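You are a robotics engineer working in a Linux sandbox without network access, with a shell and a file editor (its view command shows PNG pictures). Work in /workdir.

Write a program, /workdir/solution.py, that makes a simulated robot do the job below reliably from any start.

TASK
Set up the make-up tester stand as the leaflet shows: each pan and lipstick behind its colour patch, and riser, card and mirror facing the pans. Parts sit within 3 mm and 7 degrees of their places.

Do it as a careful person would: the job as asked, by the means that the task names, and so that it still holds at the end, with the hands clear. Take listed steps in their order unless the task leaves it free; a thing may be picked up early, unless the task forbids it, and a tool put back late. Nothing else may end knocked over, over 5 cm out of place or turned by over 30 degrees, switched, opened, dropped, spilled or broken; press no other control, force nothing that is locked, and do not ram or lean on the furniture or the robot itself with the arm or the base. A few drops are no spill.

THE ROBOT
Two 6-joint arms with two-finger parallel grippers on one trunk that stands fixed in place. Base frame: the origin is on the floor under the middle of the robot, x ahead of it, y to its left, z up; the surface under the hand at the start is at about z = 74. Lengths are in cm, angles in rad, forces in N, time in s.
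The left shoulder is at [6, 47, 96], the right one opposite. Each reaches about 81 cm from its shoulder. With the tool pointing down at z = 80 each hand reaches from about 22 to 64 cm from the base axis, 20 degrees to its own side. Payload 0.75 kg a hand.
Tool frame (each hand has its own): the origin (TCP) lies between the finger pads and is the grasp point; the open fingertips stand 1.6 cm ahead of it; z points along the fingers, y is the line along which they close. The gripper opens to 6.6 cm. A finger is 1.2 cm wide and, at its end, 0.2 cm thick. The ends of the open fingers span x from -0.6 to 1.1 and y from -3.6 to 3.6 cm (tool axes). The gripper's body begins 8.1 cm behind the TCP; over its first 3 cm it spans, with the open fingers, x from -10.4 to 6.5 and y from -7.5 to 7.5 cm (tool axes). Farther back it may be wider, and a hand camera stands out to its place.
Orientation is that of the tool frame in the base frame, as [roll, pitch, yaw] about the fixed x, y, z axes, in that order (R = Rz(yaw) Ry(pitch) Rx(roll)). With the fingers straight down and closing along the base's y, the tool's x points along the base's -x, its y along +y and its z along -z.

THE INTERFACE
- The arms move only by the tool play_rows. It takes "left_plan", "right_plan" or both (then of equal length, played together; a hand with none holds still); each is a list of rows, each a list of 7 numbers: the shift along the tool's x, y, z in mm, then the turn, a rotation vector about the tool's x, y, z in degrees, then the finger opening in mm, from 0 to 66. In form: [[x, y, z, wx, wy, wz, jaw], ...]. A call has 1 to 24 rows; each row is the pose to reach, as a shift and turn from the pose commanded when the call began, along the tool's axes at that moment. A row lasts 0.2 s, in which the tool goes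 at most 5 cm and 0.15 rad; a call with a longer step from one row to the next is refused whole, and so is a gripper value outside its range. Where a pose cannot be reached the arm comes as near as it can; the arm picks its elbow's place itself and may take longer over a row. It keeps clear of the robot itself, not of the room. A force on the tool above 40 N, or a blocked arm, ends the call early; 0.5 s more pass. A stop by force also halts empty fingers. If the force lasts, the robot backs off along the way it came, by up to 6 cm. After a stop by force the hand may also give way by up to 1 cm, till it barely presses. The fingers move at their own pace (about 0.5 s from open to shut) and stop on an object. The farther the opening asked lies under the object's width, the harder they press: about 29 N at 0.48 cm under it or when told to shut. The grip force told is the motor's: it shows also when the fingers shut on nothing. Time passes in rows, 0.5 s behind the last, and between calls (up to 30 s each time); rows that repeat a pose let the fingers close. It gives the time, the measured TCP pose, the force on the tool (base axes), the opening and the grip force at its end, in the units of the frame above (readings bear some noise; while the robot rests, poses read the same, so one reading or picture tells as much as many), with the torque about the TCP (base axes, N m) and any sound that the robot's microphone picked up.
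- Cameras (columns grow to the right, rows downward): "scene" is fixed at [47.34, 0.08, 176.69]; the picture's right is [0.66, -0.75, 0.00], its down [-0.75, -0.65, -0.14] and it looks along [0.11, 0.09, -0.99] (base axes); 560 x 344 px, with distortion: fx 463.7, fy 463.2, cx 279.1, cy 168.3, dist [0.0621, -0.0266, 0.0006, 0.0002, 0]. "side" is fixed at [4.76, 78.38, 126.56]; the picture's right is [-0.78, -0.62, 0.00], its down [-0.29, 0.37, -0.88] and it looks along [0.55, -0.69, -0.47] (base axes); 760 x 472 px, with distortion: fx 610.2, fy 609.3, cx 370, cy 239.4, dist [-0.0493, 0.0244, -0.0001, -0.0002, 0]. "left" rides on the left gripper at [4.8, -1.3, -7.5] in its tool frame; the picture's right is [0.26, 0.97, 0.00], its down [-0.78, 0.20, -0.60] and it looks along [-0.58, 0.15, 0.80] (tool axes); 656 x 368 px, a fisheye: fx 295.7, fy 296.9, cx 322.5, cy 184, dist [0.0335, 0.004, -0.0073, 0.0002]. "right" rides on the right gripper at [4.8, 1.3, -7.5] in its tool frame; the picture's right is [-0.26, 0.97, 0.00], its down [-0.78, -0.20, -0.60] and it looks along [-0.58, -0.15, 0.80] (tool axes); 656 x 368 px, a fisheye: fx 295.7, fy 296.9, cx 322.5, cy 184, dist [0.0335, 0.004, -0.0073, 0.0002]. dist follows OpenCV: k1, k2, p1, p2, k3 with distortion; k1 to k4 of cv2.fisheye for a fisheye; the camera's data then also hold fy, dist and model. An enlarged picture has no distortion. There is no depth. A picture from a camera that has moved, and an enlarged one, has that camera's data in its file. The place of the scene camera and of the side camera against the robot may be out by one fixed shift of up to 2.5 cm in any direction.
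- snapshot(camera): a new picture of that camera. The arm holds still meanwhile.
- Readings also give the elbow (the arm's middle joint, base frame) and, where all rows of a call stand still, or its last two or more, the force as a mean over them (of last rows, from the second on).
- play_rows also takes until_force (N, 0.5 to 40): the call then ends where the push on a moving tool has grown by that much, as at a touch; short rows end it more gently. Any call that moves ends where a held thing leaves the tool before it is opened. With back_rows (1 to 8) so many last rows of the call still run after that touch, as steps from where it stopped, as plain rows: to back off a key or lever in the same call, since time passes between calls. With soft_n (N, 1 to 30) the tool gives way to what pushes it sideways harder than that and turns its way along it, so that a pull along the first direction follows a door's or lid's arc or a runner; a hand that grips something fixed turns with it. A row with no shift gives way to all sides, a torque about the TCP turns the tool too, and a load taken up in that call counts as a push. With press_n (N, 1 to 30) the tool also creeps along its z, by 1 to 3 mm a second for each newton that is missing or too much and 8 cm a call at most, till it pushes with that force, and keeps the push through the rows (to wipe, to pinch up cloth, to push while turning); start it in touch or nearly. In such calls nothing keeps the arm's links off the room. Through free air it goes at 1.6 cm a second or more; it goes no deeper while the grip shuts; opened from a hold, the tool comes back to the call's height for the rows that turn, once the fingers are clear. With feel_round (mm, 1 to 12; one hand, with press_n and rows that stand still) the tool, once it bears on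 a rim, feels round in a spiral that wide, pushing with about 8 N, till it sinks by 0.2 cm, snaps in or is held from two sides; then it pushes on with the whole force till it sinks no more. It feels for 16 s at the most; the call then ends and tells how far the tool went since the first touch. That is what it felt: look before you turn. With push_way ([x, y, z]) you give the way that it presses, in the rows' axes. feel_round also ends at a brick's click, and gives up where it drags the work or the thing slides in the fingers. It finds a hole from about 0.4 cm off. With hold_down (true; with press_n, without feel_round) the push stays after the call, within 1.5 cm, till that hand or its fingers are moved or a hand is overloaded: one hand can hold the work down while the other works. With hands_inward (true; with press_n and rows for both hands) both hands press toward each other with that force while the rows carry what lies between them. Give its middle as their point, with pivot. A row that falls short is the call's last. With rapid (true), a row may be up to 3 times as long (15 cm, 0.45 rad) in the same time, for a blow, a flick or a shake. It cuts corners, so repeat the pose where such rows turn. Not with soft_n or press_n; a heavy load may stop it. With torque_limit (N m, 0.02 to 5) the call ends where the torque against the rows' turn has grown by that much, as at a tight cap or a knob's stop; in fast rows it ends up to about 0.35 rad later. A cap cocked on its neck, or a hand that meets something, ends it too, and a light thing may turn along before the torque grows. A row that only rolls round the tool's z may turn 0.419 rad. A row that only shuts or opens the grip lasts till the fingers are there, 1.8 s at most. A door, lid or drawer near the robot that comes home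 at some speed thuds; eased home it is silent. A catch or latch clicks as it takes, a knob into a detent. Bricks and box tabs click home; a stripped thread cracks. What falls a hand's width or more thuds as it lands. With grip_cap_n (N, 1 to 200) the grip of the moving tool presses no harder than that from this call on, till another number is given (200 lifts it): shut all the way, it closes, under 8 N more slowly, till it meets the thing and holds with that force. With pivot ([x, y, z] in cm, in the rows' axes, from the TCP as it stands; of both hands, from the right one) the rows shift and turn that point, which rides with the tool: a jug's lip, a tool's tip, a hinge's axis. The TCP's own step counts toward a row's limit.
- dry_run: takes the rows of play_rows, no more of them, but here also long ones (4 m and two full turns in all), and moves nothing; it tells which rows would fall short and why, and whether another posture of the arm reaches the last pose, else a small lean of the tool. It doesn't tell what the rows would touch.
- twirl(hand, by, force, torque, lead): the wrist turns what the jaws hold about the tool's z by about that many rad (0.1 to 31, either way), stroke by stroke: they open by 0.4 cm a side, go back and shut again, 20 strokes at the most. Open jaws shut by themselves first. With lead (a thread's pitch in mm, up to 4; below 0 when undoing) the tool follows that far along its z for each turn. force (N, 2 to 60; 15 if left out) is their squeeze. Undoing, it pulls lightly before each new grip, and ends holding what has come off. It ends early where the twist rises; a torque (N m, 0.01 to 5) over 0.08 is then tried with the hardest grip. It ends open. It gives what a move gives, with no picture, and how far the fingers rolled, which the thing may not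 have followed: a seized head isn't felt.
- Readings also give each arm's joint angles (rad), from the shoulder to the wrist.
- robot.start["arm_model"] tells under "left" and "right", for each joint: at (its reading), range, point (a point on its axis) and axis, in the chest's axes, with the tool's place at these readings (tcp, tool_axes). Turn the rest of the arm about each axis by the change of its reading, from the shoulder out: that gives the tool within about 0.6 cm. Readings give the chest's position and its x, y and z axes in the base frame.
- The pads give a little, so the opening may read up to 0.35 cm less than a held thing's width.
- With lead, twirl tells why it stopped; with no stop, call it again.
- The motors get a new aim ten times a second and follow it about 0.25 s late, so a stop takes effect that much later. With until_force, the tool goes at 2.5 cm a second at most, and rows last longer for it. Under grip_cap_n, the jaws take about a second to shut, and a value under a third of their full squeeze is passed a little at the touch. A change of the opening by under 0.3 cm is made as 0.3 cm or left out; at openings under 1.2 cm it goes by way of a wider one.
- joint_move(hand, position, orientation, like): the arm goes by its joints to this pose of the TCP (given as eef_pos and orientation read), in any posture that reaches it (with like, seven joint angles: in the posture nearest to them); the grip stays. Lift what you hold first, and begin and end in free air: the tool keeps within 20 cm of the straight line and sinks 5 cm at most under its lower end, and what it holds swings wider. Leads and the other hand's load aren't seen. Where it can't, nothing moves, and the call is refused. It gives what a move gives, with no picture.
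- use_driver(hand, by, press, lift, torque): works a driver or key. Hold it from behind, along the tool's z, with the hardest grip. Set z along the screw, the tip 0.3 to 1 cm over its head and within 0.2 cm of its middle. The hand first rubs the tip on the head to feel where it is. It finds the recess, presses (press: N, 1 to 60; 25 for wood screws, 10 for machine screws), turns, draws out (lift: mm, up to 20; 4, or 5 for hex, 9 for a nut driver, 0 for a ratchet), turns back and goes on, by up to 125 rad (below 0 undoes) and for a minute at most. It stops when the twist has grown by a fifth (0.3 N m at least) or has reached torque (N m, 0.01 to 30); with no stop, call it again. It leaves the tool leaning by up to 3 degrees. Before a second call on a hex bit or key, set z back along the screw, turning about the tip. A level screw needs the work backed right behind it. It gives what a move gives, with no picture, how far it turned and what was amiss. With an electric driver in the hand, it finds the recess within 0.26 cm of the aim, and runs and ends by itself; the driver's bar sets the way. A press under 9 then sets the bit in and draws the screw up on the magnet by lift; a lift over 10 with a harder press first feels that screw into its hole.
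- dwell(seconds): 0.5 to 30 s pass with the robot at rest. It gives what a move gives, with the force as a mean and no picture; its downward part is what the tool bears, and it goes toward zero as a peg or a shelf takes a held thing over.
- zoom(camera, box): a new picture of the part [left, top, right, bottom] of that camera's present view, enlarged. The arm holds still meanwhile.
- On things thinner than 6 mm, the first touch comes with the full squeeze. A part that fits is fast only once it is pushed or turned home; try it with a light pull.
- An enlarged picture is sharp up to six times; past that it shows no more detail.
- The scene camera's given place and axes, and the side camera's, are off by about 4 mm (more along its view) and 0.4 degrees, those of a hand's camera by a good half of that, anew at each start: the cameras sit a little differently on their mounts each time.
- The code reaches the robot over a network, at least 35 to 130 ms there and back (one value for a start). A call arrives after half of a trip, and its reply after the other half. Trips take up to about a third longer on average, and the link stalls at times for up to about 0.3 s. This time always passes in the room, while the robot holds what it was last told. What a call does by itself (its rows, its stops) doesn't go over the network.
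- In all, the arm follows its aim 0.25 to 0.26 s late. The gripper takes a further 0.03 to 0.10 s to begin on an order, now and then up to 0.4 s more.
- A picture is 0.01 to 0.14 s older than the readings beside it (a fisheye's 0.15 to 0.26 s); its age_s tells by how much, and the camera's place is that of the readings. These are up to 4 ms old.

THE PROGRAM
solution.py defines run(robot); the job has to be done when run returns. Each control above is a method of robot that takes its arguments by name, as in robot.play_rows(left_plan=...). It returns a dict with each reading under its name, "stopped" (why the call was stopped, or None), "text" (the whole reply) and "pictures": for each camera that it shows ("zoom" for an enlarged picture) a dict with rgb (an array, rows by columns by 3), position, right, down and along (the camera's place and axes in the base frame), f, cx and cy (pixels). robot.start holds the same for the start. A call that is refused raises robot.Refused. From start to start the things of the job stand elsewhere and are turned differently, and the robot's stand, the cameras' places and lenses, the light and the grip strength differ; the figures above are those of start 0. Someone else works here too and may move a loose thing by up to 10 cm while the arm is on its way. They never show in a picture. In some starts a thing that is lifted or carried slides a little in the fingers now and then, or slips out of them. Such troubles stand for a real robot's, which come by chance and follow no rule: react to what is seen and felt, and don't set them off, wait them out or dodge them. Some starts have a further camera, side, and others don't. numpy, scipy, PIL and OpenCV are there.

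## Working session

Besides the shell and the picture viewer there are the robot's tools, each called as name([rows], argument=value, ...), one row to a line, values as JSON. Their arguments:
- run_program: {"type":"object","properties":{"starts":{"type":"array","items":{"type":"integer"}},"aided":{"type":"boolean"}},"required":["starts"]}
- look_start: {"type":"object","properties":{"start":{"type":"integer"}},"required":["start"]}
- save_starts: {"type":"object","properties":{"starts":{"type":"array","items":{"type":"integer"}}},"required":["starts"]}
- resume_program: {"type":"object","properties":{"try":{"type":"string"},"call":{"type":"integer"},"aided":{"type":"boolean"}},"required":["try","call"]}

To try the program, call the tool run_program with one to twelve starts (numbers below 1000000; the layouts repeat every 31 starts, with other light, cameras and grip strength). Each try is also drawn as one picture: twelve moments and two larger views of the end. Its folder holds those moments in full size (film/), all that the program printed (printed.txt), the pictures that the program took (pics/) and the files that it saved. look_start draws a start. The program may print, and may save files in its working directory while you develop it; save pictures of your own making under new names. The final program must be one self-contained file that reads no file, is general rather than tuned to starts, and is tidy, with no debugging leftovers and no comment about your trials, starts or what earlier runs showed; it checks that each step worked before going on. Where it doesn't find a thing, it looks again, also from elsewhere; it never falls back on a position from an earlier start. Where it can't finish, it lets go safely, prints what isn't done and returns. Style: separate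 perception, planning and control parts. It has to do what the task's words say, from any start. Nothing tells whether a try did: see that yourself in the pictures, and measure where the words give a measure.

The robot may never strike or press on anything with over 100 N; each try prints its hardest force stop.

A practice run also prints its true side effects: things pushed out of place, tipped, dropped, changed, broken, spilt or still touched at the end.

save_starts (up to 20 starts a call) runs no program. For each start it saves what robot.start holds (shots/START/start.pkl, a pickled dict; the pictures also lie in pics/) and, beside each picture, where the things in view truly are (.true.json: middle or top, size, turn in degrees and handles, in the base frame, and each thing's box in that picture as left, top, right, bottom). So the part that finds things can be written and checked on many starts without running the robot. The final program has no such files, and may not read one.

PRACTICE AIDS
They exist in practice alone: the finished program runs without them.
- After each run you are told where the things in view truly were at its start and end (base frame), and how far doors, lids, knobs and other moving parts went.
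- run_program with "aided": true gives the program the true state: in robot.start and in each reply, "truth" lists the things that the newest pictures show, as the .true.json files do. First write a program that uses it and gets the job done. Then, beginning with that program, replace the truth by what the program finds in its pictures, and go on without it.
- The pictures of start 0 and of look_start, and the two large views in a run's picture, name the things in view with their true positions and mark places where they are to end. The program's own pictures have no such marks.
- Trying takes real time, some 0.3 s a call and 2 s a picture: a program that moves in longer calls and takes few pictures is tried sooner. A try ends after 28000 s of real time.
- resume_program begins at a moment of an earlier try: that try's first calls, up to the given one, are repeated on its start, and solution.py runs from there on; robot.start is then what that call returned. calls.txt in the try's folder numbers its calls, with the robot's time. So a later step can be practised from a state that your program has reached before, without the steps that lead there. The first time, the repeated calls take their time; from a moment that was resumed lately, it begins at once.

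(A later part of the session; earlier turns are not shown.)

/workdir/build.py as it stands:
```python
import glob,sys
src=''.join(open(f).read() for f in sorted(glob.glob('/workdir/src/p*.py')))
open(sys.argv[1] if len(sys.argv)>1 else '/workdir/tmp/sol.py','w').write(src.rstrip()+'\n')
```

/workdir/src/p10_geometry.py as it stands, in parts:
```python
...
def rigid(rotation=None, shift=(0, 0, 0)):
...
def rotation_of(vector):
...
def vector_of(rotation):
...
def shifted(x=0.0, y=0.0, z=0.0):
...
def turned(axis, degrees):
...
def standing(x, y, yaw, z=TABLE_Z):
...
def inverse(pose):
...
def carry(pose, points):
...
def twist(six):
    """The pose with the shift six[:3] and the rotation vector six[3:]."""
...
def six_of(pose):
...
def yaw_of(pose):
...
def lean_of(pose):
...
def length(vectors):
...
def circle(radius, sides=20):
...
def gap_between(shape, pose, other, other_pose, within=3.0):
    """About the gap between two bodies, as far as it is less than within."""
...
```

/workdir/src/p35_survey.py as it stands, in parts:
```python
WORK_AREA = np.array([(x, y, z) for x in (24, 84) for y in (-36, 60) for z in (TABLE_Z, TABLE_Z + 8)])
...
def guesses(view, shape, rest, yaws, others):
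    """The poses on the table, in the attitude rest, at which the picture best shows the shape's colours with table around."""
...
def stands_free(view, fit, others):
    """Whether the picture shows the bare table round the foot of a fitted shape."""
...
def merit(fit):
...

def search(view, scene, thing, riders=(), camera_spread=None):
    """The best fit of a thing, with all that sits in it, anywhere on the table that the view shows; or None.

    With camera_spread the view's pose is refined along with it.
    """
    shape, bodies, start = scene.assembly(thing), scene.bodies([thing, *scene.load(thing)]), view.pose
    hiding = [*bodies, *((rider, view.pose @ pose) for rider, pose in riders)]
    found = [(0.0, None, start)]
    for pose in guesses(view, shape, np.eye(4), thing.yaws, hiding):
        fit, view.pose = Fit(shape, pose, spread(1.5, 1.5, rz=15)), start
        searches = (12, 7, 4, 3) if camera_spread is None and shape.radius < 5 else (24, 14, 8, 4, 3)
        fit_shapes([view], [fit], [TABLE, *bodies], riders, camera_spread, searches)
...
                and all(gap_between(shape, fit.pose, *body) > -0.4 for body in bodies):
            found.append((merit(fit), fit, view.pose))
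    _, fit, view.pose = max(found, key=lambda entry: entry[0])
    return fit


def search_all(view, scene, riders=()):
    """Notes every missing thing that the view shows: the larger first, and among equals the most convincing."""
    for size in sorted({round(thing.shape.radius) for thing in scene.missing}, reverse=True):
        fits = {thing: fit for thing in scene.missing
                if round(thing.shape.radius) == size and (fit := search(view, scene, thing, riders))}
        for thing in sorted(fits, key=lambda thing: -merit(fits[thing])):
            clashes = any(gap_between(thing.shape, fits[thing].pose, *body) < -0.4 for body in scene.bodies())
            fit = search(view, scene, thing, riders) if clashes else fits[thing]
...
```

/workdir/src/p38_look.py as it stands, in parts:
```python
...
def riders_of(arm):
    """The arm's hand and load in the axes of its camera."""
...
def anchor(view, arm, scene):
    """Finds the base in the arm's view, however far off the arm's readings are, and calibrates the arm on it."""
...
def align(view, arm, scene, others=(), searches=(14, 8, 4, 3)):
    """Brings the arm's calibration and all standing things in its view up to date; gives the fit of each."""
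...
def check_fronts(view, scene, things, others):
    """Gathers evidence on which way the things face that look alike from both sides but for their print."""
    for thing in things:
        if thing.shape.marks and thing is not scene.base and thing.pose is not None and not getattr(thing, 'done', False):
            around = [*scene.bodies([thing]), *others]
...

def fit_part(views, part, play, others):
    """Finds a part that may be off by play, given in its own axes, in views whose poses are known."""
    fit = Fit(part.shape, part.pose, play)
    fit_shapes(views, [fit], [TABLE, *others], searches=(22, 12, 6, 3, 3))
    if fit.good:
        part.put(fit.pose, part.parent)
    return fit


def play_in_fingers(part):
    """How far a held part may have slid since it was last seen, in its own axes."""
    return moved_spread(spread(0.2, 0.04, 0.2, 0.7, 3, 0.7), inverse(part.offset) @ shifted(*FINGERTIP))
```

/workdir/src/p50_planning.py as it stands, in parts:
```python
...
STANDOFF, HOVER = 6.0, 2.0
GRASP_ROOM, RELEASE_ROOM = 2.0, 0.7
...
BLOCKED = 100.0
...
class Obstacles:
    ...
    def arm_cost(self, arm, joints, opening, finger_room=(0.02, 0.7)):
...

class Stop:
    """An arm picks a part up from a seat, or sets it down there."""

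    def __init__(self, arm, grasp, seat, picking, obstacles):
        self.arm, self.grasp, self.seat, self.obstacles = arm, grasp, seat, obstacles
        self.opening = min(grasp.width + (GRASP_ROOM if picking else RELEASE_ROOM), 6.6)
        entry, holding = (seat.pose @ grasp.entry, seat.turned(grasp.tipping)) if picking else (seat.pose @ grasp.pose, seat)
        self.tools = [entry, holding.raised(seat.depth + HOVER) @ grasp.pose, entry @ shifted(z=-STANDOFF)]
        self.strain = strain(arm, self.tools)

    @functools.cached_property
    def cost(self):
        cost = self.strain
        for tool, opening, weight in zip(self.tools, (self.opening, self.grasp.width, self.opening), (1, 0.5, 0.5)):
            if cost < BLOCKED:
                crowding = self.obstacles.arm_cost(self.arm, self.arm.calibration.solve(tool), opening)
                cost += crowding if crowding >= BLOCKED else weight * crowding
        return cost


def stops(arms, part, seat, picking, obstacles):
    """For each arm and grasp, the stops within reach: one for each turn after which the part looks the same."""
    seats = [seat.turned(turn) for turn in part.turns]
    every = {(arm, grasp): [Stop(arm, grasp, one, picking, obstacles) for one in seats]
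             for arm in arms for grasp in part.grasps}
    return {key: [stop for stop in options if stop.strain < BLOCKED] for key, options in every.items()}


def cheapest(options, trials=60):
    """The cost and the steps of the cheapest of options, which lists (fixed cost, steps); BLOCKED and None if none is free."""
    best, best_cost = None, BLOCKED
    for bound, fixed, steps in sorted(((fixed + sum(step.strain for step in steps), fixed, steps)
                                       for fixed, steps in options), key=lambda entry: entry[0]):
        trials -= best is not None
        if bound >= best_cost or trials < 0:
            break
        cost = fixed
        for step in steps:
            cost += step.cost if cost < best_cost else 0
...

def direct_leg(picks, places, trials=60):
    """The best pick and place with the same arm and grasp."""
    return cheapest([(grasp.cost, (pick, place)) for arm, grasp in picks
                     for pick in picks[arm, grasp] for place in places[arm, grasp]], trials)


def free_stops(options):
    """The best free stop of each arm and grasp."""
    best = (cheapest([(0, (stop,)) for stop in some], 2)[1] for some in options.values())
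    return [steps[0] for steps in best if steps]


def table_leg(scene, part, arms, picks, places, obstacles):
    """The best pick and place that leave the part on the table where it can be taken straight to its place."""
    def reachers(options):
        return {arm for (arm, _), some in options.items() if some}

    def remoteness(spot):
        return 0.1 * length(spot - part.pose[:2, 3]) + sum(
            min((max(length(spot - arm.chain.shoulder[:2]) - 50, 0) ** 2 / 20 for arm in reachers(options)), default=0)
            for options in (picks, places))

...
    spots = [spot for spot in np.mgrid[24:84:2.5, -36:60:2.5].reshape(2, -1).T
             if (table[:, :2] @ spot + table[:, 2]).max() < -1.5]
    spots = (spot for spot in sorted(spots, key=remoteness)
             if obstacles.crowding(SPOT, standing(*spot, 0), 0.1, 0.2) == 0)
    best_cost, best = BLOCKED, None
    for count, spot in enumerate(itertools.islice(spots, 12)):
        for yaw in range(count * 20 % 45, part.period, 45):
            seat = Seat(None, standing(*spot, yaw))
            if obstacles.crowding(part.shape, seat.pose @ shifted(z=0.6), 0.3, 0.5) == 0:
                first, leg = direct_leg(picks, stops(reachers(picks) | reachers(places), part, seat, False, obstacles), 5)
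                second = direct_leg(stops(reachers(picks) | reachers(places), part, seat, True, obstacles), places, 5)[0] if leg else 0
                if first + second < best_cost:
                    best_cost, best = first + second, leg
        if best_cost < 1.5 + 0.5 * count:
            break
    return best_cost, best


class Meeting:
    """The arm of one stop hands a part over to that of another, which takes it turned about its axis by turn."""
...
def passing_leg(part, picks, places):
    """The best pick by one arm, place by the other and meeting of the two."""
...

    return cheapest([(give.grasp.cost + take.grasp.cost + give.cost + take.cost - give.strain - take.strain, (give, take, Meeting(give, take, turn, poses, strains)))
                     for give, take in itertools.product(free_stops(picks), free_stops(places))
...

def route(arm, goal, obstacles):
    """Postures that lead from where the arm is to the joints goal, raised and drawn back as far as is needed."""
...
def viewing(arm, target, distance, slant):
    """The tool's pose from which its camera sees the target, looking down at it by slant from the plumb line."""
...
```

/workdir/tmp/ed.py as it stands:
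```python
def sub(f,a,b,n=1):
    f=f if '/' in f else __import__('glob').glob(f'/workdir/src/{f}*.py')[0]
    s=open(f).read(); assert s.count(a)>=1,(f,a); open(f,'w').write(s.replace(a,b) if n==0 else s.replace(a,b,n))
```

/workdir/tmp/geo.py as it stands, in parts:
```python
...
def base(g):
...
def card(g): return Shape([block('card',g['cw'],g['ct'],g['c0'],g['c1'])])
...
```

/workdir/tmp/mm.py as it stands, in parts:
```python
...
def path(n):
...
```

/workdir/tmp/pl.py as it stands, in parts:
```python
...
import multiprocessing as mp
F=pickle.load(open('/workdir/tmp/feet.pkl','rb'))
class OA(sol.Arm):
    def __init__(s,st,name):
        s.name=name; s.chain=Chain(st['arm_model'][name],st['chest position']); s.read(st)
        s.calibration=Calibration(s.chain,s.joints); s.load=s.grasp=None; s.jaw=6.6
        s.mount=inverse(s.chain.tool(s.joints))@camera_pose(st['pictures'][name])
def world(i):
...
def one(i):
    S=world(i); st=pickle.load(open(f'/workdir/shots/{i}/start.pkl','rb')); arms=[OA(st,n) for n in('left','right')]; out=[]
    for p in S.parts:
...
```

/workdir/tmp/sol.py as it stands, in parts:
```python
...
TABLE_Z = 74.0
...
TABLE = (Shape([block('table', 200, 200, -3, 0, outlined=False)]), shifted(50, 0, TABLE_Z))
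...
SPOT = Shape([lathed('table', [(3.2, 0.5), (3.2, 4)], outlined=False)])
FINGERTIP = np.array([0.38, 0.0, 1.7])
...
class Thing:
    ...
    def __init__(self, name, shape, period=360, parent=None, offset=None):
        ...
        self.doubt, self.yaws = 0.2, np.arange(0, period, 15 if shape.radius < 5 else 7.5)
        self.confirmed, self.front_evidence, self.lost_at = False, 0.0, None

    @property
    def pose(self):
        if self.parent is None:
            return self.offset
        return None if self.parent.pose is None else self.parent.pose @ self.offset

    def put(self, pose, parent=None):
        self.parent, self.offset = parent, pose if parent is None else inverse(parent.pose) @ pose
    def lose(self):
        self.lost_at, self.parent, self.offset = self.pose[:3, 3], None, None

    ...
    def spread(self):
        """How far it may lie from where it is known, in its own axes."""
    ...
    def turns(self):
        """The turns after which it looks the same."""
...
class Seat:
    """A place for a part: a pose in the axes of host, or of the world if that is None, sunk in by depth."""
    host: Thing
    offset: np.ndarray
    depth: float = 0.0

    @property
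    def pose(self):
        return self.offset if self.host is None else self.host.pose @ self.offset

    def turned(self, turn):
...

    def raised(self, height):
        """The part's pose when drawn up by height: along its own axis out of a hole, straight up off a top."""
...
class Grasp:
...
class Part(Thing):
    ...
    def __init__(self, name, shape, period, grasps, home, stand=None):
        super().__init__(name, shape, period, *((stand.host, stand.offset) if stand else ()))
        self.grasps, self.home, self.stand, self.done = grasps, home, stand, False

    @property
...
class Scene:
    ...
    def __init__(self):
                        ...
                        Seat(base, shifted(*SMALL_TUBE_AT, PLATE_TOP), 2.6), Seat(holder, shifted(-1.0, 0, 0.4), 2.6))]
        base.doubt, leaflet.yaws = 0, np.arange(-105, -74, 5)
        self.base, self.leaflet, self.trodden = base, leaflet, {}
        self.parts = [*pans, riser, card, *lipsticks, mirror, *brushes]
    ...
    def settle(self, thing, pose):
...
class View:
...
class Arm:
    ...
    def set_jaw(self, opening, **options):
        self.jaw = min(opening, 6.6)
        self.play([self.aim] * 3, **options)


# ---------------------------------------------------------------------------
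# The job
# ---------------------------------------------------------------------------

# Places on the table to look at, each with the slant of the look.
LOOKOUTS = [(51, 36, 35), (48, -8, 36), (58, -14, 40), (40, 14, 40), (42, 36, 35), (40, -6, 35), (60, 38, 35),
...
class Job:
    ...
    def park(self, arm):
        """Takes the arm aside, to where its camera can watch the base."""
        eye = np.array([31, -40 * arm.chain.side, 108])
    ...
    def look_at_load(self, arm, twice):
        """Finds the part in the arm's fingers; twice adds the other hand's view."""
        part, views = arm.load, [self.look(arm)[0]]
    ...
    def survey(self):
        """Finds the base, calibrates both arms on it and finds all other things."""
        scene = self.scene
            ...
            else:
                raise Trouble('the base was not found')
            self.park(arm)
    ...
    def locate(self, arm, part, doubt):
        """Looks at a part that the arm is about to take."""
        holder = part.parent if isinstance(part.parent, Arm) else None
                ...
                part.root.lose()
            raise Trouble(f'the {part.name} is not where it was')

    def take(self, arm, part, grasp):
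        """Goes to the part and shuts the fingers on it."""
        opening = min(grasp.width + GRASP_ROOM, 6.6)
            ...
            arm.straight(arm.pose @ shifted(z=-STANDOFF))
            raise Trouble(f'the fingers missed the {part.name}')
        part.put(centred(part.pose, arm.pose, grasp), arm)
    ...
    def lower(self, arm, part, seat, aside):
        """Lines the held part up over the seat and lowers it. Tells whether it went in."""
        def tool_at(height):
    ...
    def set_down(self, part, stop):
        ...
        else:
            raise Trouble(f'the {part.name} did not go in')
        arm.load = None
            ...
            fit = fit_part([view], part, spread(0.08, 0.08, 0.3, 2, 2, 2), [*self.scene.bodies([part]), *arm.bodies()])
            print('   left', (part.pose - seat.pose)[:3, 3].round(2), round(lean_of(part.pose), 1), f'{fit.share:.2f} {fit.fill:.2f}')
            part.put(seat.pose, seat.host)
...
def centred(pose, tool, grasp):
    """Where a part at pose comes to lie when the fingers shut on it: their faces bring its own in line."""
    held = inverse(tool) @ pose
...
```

```bash
cd /workdir; cat > tmp/pl2.py <<'E'
from pl import *
for i in range(31):
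    S=world(i); st=pickle.load(open(f'/workdir/shots/{i}/start.pkl','rb')); arms=[OA(st,n) for n in('left','right')]
    for p in S.parts:
        if p.name=='card': break
        p.put(p.home.pose,p.home.host)
    ob=Obstacles(room_bodies(S,[p])); a=arms[0]; res=[]
    for g in p.grasps:
        if g.lean: continue
        r=[length(carry(p.home.raised(h)@g.pose,(0,0,-a.chain.hand))-a.chain.shoulder) for h in (0,1.8,3.4)]
        hc=ob.hand_cost(a,p.home.pose@g.pose,1.0)
        if hc<BLOCKED: res.append((max(r[:2]),r[2],hc,g))
    res.sort(key=lambda e:e[0]); r=res[0]; g=r[3]
    n=len(free_stops(stops(arms,p,p.seat,True,ob)))
    if r[0]>57: print(i,S.base.pose[:2,3],round(yaw_of(S.base.pose)),'plane dist %.1f'%abs(carry(inverse(p.home.pose),a.chain.shoulder)[1]),'reach %.1f %.1f cost %.1f'%r[:3],carry(g.pose,FINGERTIP),round(180-lean_of(g.pose)),'picks',n,'leaflet x %.1f'%S.leaflet.pose[0,3])
print(a.chain.upper,a.chain.forearm,a.chain.hand,a.chain.crook,a.chain.limits, st['arm_model']['left']['range'])
E
python3 tmp/pl2.py
```

```text
0 [54.  14.5] -94 plane dist 57.1 reach 57.3 57.2 cost 1.0 [-2.5  0.  11.5] 75 picks 171 leaflet x 66.2
1 [56.1 13.4] -90 plane dist 57.1 reach 57.7 57.8 cost 1.0 [-4.5  0.  11.5] 60 picks 98 leaflet x 66.8
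4 [54.6 13.4] -97 plane dist 59.3 reach 59.6 59.8 cost 1.0 [ 0.   0.  11.5] 60 picks 95 leaflet x 66.9
6 [55.6 12.8] -91 plane dist 57.2 reach 57.6 57.8 cost 0.6 [-4.5  0.  11.5] 60 picks 244 leaflet x 66.8
8 [55.6 11.2] -95 plane dist 59.5 reach 61.0 61.3 cost 0.9 [-2.5  0.  11.5] 45 picks 91 leaflet x 66.9
9 [56.8 13. ] -91 plane dist 58.4 reach 61.1 61.4 cost 0.8 [-4.5  0.  11.5] 30 picks 17 leaflet x 66.8
17 [55.9 14.1] -91 plane dist 57.5 reach 57.9 58.0 cost 1.0 [-4.5  0.  11.5] 60 picks 327 leaflet x 67.0
19 [56.2 15.4] -91 plane dist 57.7 reach 58.7 58.9 cost 0.8 [-4.5  0.  11.5] 45 picks 138 leaflet x 66.8
20 [55.7 20.4] -90 plane dist 56.7 reach 57.3 57.6 cost 0.9 [-4.5  0.  11.5] 45 picks 32 leaflet x 66.2
21 [53.8 12.5] -95 plane dist 57.6 reach 57.7 57.6 cost 0.9 [-4.5  0.  11.5] 75 picks 59 leaflet x 66.8
22 [57.  13.8] -90 plane dist 58.0 reach 60.8 61.1 cost 0.8 [-4.5  0.  11.5] 30 picks 74 leaflet x 66.8
23 [55.8 13.8] -94 plane dist 59.0 reach 60.5 60.7 cost 0.9 [ 0.   0.  11.5] 45 picks 162 leaflet x 66.8
28 [55.3 12.1] -94 plane dist 58.6 reach 59.9 60.2 cost 1.0 [-2.5  0.  11.5] 45 picks 70 leaflet x 66.5
29 [56.2 14.2] -91 plane dist 57.8 reach 58.9 59.1 cost 1.0 [-4.5  0.  11.5] 45 picks 77 leaflet x 66.5
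30.586743859468392 29.99596972928197 19.971304414083722 0.19602375956371093 [[-2.93  2.93]
 [-1.7   1.1 ]
 [ 0.5   2.99]
 [-2.93  2.93]
 [ 0.15  2.08]
 [-2.93  2.93]] [[-3.05433, 3.05433], [-1.81514, 1.22173], [0.0, 0.0], [0.03491, 3.10669], [-3.05433, 3.05433], [-1.8326, 2.19911], [-3.05433, 3.05433]]
```

```bash
cd /workdir; python3 - <<'E'
import sys; sys.path.insert(0,'/workdir/tmp')
from ed import *
s=open('src/p50_planning.py').read()
a=s.index("class Stop:"); b=s.index("def cheapest")
s=s[:a]+'''class Stop:
    """An arm picks a part up from a seat, or sets it down there."""

    def __init__(self, arm, grasp, seat, picking, obstacles):
        self.arm, self.grasp, self.seat, self.obstacles = arm, grasp, seat, obstacles
        self.opening = min(grasp.width + (GRASP_ROOM if picking else RELEASE_ROOM), 6.6)
        entry, holding = (seat.pose @ grasp.entry, seat.turned(grasp.tipping)) if picking else (seat.pose @ grasp.pose, seat)
        self.tools = [entry, holding.raised(seat.depth + HOVER) @ grasp.pose, entry @ shifted(z=-STANDOFF)]
        self.strain = strain(arm, self.tools) + seat.slant / 4

    @functools.cached_property
    def cost(self):
        cost = self.strain
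        for tool, opening, weight in zip(self.tools, (self.opening, self.grasp.width, self.opening), (1, 0.5, 0.5)):
            if cost < BLOCKED:
                crowding = self.obstacles.arm_cost(self.arm, self.arm.calibration.solve(tool), opening)
                cost += crowding if crowding >= BLOCKED else weight * crowding
        return cost


@dataclass
class Hold:
    """An arm holds the part already."""
    arm: object
    grasp: Grasp
    strain = cost = 0.0


def stops(hands, part, seat, picking, obstacles):
    """For each (arm, grasp) of hands that reaches the seat, its stops: one for each way in which the part may lie there."""
    seats = [seat.turned(turn) for turn in part.turns]
    if not picking:
        seats = [one.slanted(slant) for one in seats for slant in part.slants]
    every = {hand: [Stop(*hand, one, picking, obstacles) for one in seats] for hand in hands}
    return {hand: near for hand, options in every.items() if (near := [stop for stop in options if stop.strain < BLOCKED])}


'''+s[b:]
a=s.index("def direct_leg"); b=s.index("class Meeting")
s=s[:a]+'''def direct_leg(picks, places, trials=60):
    """The best pick and place with the same arm and grasp."""
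    return cheapest([(grasp.cost, (pick, place)) for arm, grasp in picks
                     for pick in picks[arm, grasp] for place in places.get((arm, grasp), ())], trials)


def free_stops(options, count=50):
    """The best free stop of each arm and grasp, for the cheapest of them."""
    best = (cheapest([(0, (stop,)) for stop in some], 2)[1] for some in options.values())
    return sorted((steps[0] for steps in best if steps), key=lambda stop: stop.cost + stop.grasp.cost)[:count]


def free_spots(scene, obstacles, cost):
    """The places on the table with room for a part, the cheapest first."""
    table = ConvexHull(np.vstack(list(scene.trodden.values()))).equations
    spots = [spot for spot in np.mgrid[24:84:2.5, -36:60:2.5].reshape(2, -1).T if (table[:, :2] @ spot + table[:, 2]).max() < -1.5]
    return (spot for spot in sorted(spots, key=cost) if obstacles.crowding(SPOT, standing(*spot, 0), 0.1, 0.2) == 0)


def table_leg(scene, part, picks, places, obstacles):
    """The best pick and place that leave the part on the table where it can be taken straight to its place."""
    def remoteness(spot):
        return 0.1 * length(spot - part.pose[:2, 3]) + sum(
            min((max(length(spot - arm.chain.shoulder[:2]) - 50, 0) ** 2 / 20 for arm, _ in hands), default=0)
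            for hands in (picks, places))

    best_cost, best = BLOCKED, None
    for count, spot in enumerate(itertools.islice(free_spots(scene, obstacles, remoteness), 12)):
        for yaw in range(count * 20 % 45, part.period, 45):
            seat = Seat(None, standing(*spot, yaw))
            if obstacles.crowding(part.shape, seat.raised(0.6), 0.3, 0.5) == 0:
                first, leg = direct_leg(picks, stops(picks, part, seat, False, obstacles), 5)
                second = direct_leg(stops(places, part, seat, True, obstacles), places, 5)[0] if leg else 0
                if first + second < best_cost:
                    best_cost, best = first + second, leg
        if best_cost < 1.5 + 0.5 * count:
            break
    return best_cost, best


def shedding(scene, arm):
    """A pose of the tool in which its load, as it hangs now, just touches a free spot of the table; or None."""
    part, obstacles = arm.load, Obstacles(room_bodies(scene))
    x, y, _ = carry(part.pose, part.shape.middle)
    drop = TABLE_Z + 0.1 - carry(part.pose, part.shape.points)[:, 2].min()
    for spot in free_spots(scene, obstacles, lambda spot: length(spot - (x, y))):
        tool = shifted(*spot - (x, y), drop) @ arm.pose
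        if strain(arm, [tool, shifted(z=HOVER) @ tool]) + obstacles.hand_cost(arm, tool, arm.grasp.width + RELEASE_ROOM) \\
                + obstacles.crowding(part.shape, tool @ part.offset, 0.05, 0.1) < BLOCKED:
            return tool
    return None


'''+s[b:]
a=s.index("    return cheapest([(give.grasp.cost"); b=s.index("def route")
s=s[:a]+'''    return cheapest([(sum(stop.grasp.cost + stop.cost - stop.strain for stop in (give, take)),
                      (give, take, Meeting(give, take, turn, poses, strains)))
                     for give, take in itertools.product(free_stops(picks), free_stops(places))
                     if give.arm is not take.arm for turn in part.turns[::2]], 150)


def plan(scene, part, arms):
    """The next steps for a part: a pick or a hold, a place, and maybe a meeting between them. None if there is no way."""
    obstacles = Obstacles(room_bodies(scene, [part, *scene.load(part)]))
    hands = [(arm, grasp) for arm in arms for grasp in part.grasps if (arm, grasp) not in part.failed]
    if part.parent in arms:
        hand = (part.parent, Grasp(inverse(part.offset), part.parent.grasp.width, 0))
        picks = {hand: [Hold(*hand)]}
        hands += [hand] * ((part.parent, part.parent.grasp) not in part.failed)
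    else:
        picks = stops(hands, part, part.seat, True, obstacles)
    cost, steps = direct_leg(picks, stops([hand for hand in hands if hand in picks], part, part.home, False, obstacles))
    if cost > 3.5:
        places = stops([(arm, grasp) for arm, grasp in hands if not grasp.lean], part, part.home, False, obstacles)
        other_cost, other = passing_leg(part, picks, places) if part.stand else table_leg(scene, part, picks, places, obstacles)
        if other_cost + 1.5 < cost:
            cost, steps = other_cost, other
    return cost, steps


'''+s[b:]
open('src/p50_planning.py','w').write(s)
sub('p25','''    """A place for a part: a pose in the axes of host, or of the world if that is None, sunk in by depth."""
    host: Thing
    offset: np.ndarray
    depth: float = 0.0
''','''    """A place for a part: a pose in the axes of host, or of the world if that is None, sunk in by depth.

    slant tells by how many degrees the part is meant to lean there, within the play of its hole.
    """
    host: Thing
    offset: np.ndarray
    depth: float = 0.0
    slant: float = 0.0
''')
sub('p25','''    def raised(self''','''    def slanted(self, degrees):
        return Seat(self.host, self.offset @ turned('x', degrees), self.depth, abs(degrees))

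    def raised(self''')
sub('p25',"        self.grasps, self.home, self.stand, self.done = grasps, home, stand, False\n","        self.grasps, self.home, self.stand = grasps, home, stand\n        self.slants, self.failed, self.done = (0,), set(), False\n")
sub('p25',"        base.doubt, leaflet.yaws = 0, np.arange(-105, -74, 5)\n","        base.doubt, leaflet.yaws, card.slants = 0, np.arange(-105, -74, 5), range(-9, 10, 3)\n")
sub('p25','''    @property
    def root(self):''','''    @property
    def place(self):
        """Where it is, or was last known to be."""
        return self.root.lost_at if self.pose is None else self.pose[:3, 3]

    @property
    def root(self):''')
sub('p25',"self.confirmed, self.front_evidence, self.lost_at = False, 0.0, None","self.confirmed, self.sought, self.front_evidence, self.lost_at = False, False, 0.0, None")
sub('p25',"self.lost_at, self.parent, self.offset = self.pose[:3, 3], None, None","self.lost_at, self.parent, self.offset, self.sought = self.place, None, None, False")
# sliding along long things
s=open('src/p35_survey.py').read()
a=s.index("def search(");b=s.index("def search_all")
s=s[:a]+'''def search(view, scene, thing, riders=(), camera_spread=None):
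    """The best fit of a thing, with all that sits in it, anywhere on the table that the view shows; or None.

    With camera_spread the view's pose is refined along with it.
    """
    def tried(pose):
        fit, view.pose = Fit(shape, pose, moved_spread(spread(1.5, 1.5, rz=15), rigid(pose[:3, :3].T))), start
        fit_shapes([view], [fit], [TABLE, *bodies], riders, camera_spread,
                   (12, 7, 4, 3) if shape.radius < 5 else (24, 14, 8, 4, 3))
        return fit, view.pose

    shape, bodies, start = scene.assembly(thing), scene.bodies([thing, *scene.load(thing)]), view.pose
    hiding = [*bodies, *((rider, start @ pose) for rider, pose in riders)]
    found = [tried(pose) for pose in guesses(view, shape, np.eye(4), thing.yaws, hiding)]
    best = max((fit for fit, _ in found), key=merit, default=None)
    if best and shape.radius > 7 and 0.35 < best.share < 0.85:
        found += [tried(best.pose @ shifted(x=slide * shape.radius)) for slide in (-0.45, -0.3, -0.15, 0.15, 0.3, 0.45)]
    for fit, view.pose in sorted(found, key=lambda entry: -merit(entry[0])):
        if fit.convincing and fit.in_view and stands_free(view, fit, [TABLE, *hiding]) \\
                and all(gap_between(shape, fit.pose, *body) > -0.4 for body in bodies):
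            return fit
    view.pose = start
    return None


'''+s[b:]
open('src/p35_survey.py','w').write(s)
s=open('src/p38_look.py').read()
a=s.index("def fit_part(");b=s.index("def play_in_fingers")
s=s[:a]+'''def fit_part(views, part, play, others):
    """Finds a part that may be off by play, given in its own axes, in views whose poses are known.

    Where it does not show there, it is sought farther off.
    """
    fits = []
    for step in (np.zeros(6), *(sign * 3.5 * column for column in play.T for sign in (1, -1))):
        fits.append(Fit(part.shape, part.pose @ twist(step), play))
        fit_shapes(views, fits[-1:], [TABLE, *others], searches=(22, 12, 6, 3, 3))
        if fits[-1].share > 0.6:
            break
    fit = max(fits, key=lambda one: merit(one) + 0.1 * (one is fits[0]))
    if fit.good:
        part.put(fit.pose, part.parent)
    return fit


'''+s[b:]
open('src/p38_look.py','w').write(s)
E
cat > src/p70_job.py <<'E'
# ---------------------------------------------------------------------------
# The job
# ---------------------------------------------------------------------------

# Places on the table to look at, each with the slant of the look.
LOOKOUTS = [(51, 36, 35), (48, -8, 36), (58, -14, 40), (40, 14, 40), (56, -22, 42), (42, 36, 35), (40, -6, 35),
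            (60, 38, 35), (62, -4, 30), (50, -18, 20), (48, 44, 20), (52, 2, 20), (36, 28, 20), (64, -22, 25)]
ABOVE_MOUTH = 0.35
NEAR, FAR = (14, 8, 4, 3), (24, 14, 8, 4, 3)


class Job:
    def __init__(self, robot):
        self.robot, self.scene = robot, Scene()
        self.arms = [Arm(robot, name) for name in ('left', 'right')]

    def other(self, arm):
        return self.arms[arm is self.arms[0]]

    def travel(self, arm, tool):
        goal = np.clip(arm.calibration.solve(tool), *arm.chain.limits.T)
        arm.sweep(route(arm, goal, Obstacles(room_bodies(self.scene) + self.other(arm).bodies())))

    def park(self, arm):
        """Takes the arm aside, to where its camera can watch the base."""
        eye = np.array([31, -40 * arm.chain.side, 108])
        x, y, z = self.scene.base.place + (0, 0, 4) - eye
        sight = turned('z', math.degrees(math.atan2(y, x))) @ turned('y', math.degrees(math.atan2(math.hypot(x, y), z)))
        tool = shifted(*eye) @ sight @ turned('y', 15) @ shifted(*-arm.mount[:3, 3])
        if length(six_of(inverse(arm.pose) @ tool) * (1, 1, 1, 40, 40, 40)) > 4:
            self.travel(arm, tool)

    def take_in(self, view, arm, searches):
        """Brings all that is known up to date with a view; gives the fit of each thing that was expected in it."""
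        fits = align(view, arm, self.scene, self.other(arm).bodies(), searches)
        search_all(view, self.scene, riders_of(arm))
        return fits

    def look(self, arm, points=None, searches=NEAR):
        view = arm.view(points)
        return view, self.take_in(view, arm, searches)

    def look_at(self, arm, place, slant):
        """Goes to see a place on the table from some way off."""
        self.park(self.other(arm))
        self.travel(arm, viewing(arm, (*place[:2], TABLE_Z), 36, slant))
        view, fits = self.look(arm, searches=FAR)
        check_fronts(view, self.scene, [part for part in self.scene.parts if part not in fits or fits[part].good],
                     [*arm.bodies(), *self.other(arm).bodies()])
        return fits

    def look_at_load(self, arm, twice):
        """Finds the part in the arm's fingers; twice adds the other hand's view."""
        part, views = arm.load, [self.look(arm)[0]]
        if twice:
            around = np.array(list(itertools.product((-7, 7), (-7, 7), (-3, 7)))) + part.pose[:3, 3]
            views.append(self.look(self.other(arm), around, FAR)[0])
        return fit_part(views, part, play_in_fingers(part), [*self.scene.bodies(), *arm.bodies(loaded=False)])

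    def survey(self):
        """Finds the base, calibrates both arms on it and finds all other things."""
        scene = self.scene
        for arm in self.arms:
            arm.sweep([arm.chain.solve(shifted(20, -58 * arm.chain.side, 102) @ turned('y', 180))])
        plain = self.robot.start['pictures']['scene']
        box = box_around(plain, carry(inverse(camera_pose(plain)), np.clip(WORK_AREA, (36, -10, 0), (74, 44, 200))))
        view = View(self.robot.zoom(camera='scene', box=box)['pictures']['zoom'])
        play = moved_spread(spread(z=1.5, rx=0.3, ry=0.3), inverse(view.pose) @ shifted(*WORK_AREA.mean(0)))
        for thing in (scene.base, scene.leaflet):
            if fit := search(view, scene, thing, camera_spread=play if thing is scene.base else None):
                scene.settle(thing, fit.pose)
        for arm, slants in zip(self.arms, ((22, 10, 35), (48, 55, 42))):
            for slant in slants:
                target = (52, 15, TABLE_Z) if scene.base.pose is None else scene.base.place
                self.travel(arm, viewing(arm, target, 34, slant))
                view = arm.view()
                if anchor(view, arm, scene):
                    self.take_in(view, arm, NEAR)
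                    break
            else:
                raise Trouble('the base was not found')
            self.park(arm)
        self.find_missing()

    def find_missing(self):
        """Looks at one place of the table after the other till all things are found, first where some were lost."""
        scene = self.scene
        near = [(*thing.place[:2], slant) for slant in (35, 20) for thing in scene.missing if thing.place is not None]
        for x, y, slant in near + LOOKOUTS:
            if all(thing.sought for thing in scene.missing):
                return
            self.look_at(self.arms[int(y < 5)], (x, y), slant)
        for thing in scene.missing:
            thing.sought = True

    def find_front(self, part):
        """Looks at a part with a print from several places till it is clear which way it faces."""
        arms = sorted(self.arms, key=lambda arm: length(part.place - arm.chain.shoulder))
        for slant, arm in zip((42, 42, 30, 52), arms * 2):
            if part.shape.marks and part.pose is not None and part.front_evidence < 0.3:
                self.look_at(arm, part.place, slant)

    def locate(self, arm, part, doubt):
        """Looks at a part that the arm is about to take."""
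        holder = part.parent if part.parent in self.arms else None
        loose = part if part.root is self.scene.base else part.root
        loose.doubt = max(loose.doubt, doubt)
        view, fits = self.look(arm)
        if holder:
            others = [*self.scene.bodies(), *arm.bodies(), *holder.bodies(loaded=False)]
            fits[part] = fit_part([view], part, spread(doubt, doubt, doubt, 1.5, 1.5, 1.5), others)
        if part not in fits or not fits[part].good or part.pose is None:
            if holder is None and part.pose is not None:
                loose.lose()
                search_all(view, self.scene, riders_of(arm))
            raise Trouble(f'the {part.name} is not where it was')

    def take(self, arm, part, grasp):
        """Goes to the part and shuts the fingers on it."""
        opening = min(grasp.width + GRASP_ROOM, 6.6)
        arm.jaw = min(opening + 1, 6.6)
        for _ in range(3):
            self.travel(arm, part.pose @ grasp.entry @ shifted(z=-STANDOFF))
            self.locate(arm, part, 0.6)
            if length((inverse(arm.pose) @ part.pose @ grasp.entry)[:2, 3]) < 0.7:
                break
        try:
            arm.jaw = opening
            arm.home_in(part.pose @ grasp.entry @ shifted(z=-1.3 - 1.2 * bool(grasp.lean)), 0.3, 2)
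            self.locate(arm, part, 0.3)
            arm.home_in(part.pose @ grasp.entry, 0.13)
            pose = part.pose @ grasp.tipping
            if grasp.lean:
                arm.straight(pose @ grasp.pose, 0.6)
            arm.set_jaw(0)
            if abs(arm.width + 0.07 - grasp.width) > 0.12 + 0.1 * grasp.width:
                raise Trouble(f'the fingers missed the {part.name}')
        except Trouble:
            arm.let_go(opening)
            raise
        part.put(centred(pose, arm.pose, grasp), arm)
        arm.load, arm.grasp = part, grasp

    def pick(self, part, stop):
        self.park(self.other(stop.arm))
        part.offset = stop.seat.offset
        self.take(stop.arm, part, stop.grasp)
        stop.arm.straight(Seat(None, part.pose, stop.seat.depth).raised(stop.seat.depth + HOVER) @ inverse(part.offset))

    def hand_over(self, part, meeting):
        giver, taker = meeting.give.arm, meeting.take.arm
        self.travel(giver, meeting.pose @ inverse(part.offset))
        self.look_at_load(giver, False)
        part.offset = part.offset @ meeting.turn
        self.take(taker, part, meeting.take.grasp)
        giver.let_go(giver.grasp.width + GRASP_ROOM, STANDOFF + 2)
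        self.park(giver)

    def lower(self, arm, part, seat, aside):
        """Lines the held part up over the seat and lowers it. Tells whether it went in."""
        def tool_at(height):
            return seat.raised(height) @ shifted(*aside) @ inverse(part.offset)

        def look(twice):
            self.look_at_load(arm, twice)
            if seat.host and seat.host.pose is None:
                raise Trouble(f'the {seat.host.root.name} is not where it was')

        def miss():
            return inverse(seat.pose @ shifted(*aside)) @ part.pose

        for _ in range(4):
            arm.home_in(tool_at(seat.depth + ABOVE_MOUTH), 0.05 if seat.depth else 0.2, tip=part.offset[:3, 3])
            look(seat.depth > 0)
            print('   miss', miss()[:3, 3].round(2), np.degrees(vector_of(miss())).round(1))
            if seat.depth == 0 or length(miss()[:2, 3]) < 0.07 and lean_of(miss()) < 1.5:
                break
        for height in ([seat.depth - 0.6] if seat.depth > 1 else []) + [-0.15]:
            arm.straight(tool_at(height), 0.4, free=False)
            print('   sunk', miss()[:3, 3].round(2))
            if miss()[2, 3] > max(height + 0.4, 0.3, 0.4 * seat.depth):
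                return False
        look(False)
        print('   seen', miss()[:3, 3].round(2), round(lean_of(miss()), 1))
        return miss()[2, 3] < max(0.3, 0.4 * seat.depth)

    def set_down(self, part, stop):
        """Brings the held part to the seat and lets go of it there."""
        arm, seat = stop.arm, stop.seat
        self.travel(arm, seat.raised(seat.depth + HOVER) @ inverse(part.offset))
        self.look_at_load(arm, False)
        if seat.host and seat.host.pose is None:
            raise Trouble(f'the {seat.host.root.name} is not where it was')
        if length(six_of(part.offset @ stop.grasp.pose)[3:]) > 0.15 or length(carry(part.offset @ stop.grasp.pose, FINGERTIP) - FINGERTIP) > 0.5:
            raise Trouble(f'the {part.name} has slid in the fingers')
        try:
            for aside in [(0, 0), (0, 0), *circle(0.13, 4)]:
                if self.lower(arm, part, seat, aside):
                    break
                arm.straight(seat.raised(seat.depth + 0.8) @ inverse(part.offset))
            else:
                part.failed.add((arm, arm.grasp))
                raise Trouble(f'the {part.name} did not go in')
        except Trouble:
            arm.straight(shifted(z=seat.depth + HOVER) @ arm.pose)
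            raise
        part.put(seat.pose, seat.host)
        arm.let_go(stop.opening)
        if seat.host is part.home.host:
            self.check_seat(arm, part)

    def check_seat(self, arm, part):
        """Looks whether a part that was let go at its place sits there."""
        part.done, seated = True, part.offset
        view, _ = self.look(arm)
        if part.pose is not None:
            fit = fit_part([view], part, spread(0.08, 0.08, 0.3, 2, 2, 2), [*self.scene.bodies([part]), *arm.bodies()])
            miss = inverse(seated) @ part.offset
            print('   left', miss[:3, 3].round(2), np.degrees(vector_of(miss)).round(1), f'{fit.share:.2f} {fit.fill:.2f}')
            part.offset, part.doubt = seated, 0.1

    def shed(self, arm):
        """Sets the arm's load down on the table."""
        part, tool = arm.load, shedding(self.scene, arm)
        if tool is not None:
            self.travel(arm, shifted(z=HOVER) @ tool)
            arm.straight(tool, free=False)
        part.lose()
        arm.let_go(arm.grasp.width + RELEASE_ROOM)

    def advance(self, part):
        """Takes a part to its place, or a stage nearer to it."""
        self.find_missing()
        if part.parent not in self.arms and part.pose is not None:
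            self.find_front(part)
        if part.pose is None or part.home.host.pose is None:
            raise Trouble(f'the {part.name} or its place was not found')
        cost, steps = plan(self.scene, part, self.arms)
        if steps is None:
            if part.parent in self.arms:
                self.shed(part.parent)
            raise Trouble(f'no way was found for the {part.name}')
        print(part.name, 'cost', round(cost, 2), [(s.arm.name, round(180 - lean_of(s.grasp.pose)), s.grasp.lean) for s in steps[:2]], len(steps), steps[1].seat.slant)
        if isinstance(steps[0], Stop):
            self.pick(part, steps[0])
        for meeting in steps[2:]:
            self.hand_over(part, meeting)
        self.set_down(part, steps[1])

    def install(self, part):
        """Tries several times to get a part to its place; the hands are empty afterwards."""
        part.root.sought = False
        for _ in range(8):
            if part.done or not getattr(part.home.host, 'done', True):
                break
            try:
                self.advance(part)
            except Trouble as trouble:
                print(f'Trouble: {trouble}.')
        if part.parent in self.arms:
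            self.shed(part.parent)


def centred(pose, tool, grasp):
    """Where a part at pose comes to lie when the fingers shut on it: their faces bring its own in line."""
    held = inverse(tool) @ pose
    meant = inverse(grasp.pose)
    point = carry(grasp.pose, FINGERTIP)
    error = vector_of(held[:3, :3] @ meant[:3, :3].T) * (0, 1, 0)
    rotation = rotation_of(error) @ meant[:3, :3]
    return tool @ rigid(rotation, carry(held, point) * (1, 0, 1) - rotation @ point)


def run(robot):
    job = Job(robot)
    try:
        job.survey()
        for part in job.scene.parts:
            job.install(part)
        for arm in job.arms:
            job.park(arm)
    except (Trouble, robot.Refused) as trouble:
        print(f'Stopped: {trouble}.')
    undone = [part.name for part in job.scene.parts if not part.done]
    print(f"Not in place: {', '.join(undone)}." if undone else 'All parts are in place.')
E
python3 - <<'E'
import sys; sys.path.insert(0,'/workdir/tmp')
from ed import *
sub('p60','''        self.play([self.aim] * 3, **options)
''','''        self.play([self.aim] * 3, **options)

    def let_go(self, opening, back=STANDOFF):
        """Opens the fingers and draws them back."""
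        self.load = None
        self.set_jaw(opening)
        self.straight(self.pose @ shifted(z=-back))
''')
sub('p38',"thing.shape.marks and thing is not scene.base and thing.pose is not None and not getattr(thing, 'done', False)","thing.shape.marks and thing in scene.standing() and not thing.done")
E
python3 build.py; time python3 tmp/pl.py card,mirror 4 8 9 22 23 28 0 25
```

```text
4: card 3.6 r(4,12 t60 c0.8) l(0,12 t45 c1.4) M0.1 1s | mirror 2.7 r(1,10 t45 c0.1) l(0,6 t63 c0.3) M0.9 1s
8: card 5.3 r(4,12 t30 L21 c0.4) l(-2,12 t30 c1.9) M0.1 1s | mirror 3.0 r(1,10 t45 c0.0) l(0,6 t63 c0.6) M0.9 1s
9: card 7.5 r(4,12 t15 L42 c0.5) l(0,12 t45 c1.9) M0.8 1s | mirror 3.1 r(1,10 t45 c0.0) l(0,6 t63 c0.7) M0.9 1s
22: card 7.1 r(2,12 t0 L35 c0.4) l(-4,12 t45 c1.6) M0.9 1s | mirror 3.0 r(1,10 t45 c0.0) l(0,6 t63 c0.7) M0.9 1s
23: card 4.9 r(2,12 t30 L21 c0.2) l(-2,12 t30 c1.7) M0.1 1s | mirror 3.1 r(1,10 t45 c0.3) l(0,6 t63 c0.4) M0.9 1s
28: card 6.4 r(2,12 t30 L35 c0.6) l(0,12 t45 c1.5) M0.4 2s | mirror 3.2 r(1,10 t45 c0.3) l(0,6 t63 c0.5) M0.9 1s
0: card 2.6 r(4,12 t45 c0.7) l(0,12 t45 c0.6) M0.1 2s | mirror 3.2 r(1,10 t45 c0.5) l(0,6 t63 c0.3) M0.9 1s
25: card 2.9 r(2,12 t60 c0.0) l(0,12 t0 c0.0) M2.2 4s | mirror 1.6 r(0,5 t49 c0.0) l(0,5 t56 c0.0) M1.3 1s
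real	0m15.245s
user	0m25.760s
sys	0m0.229s
```

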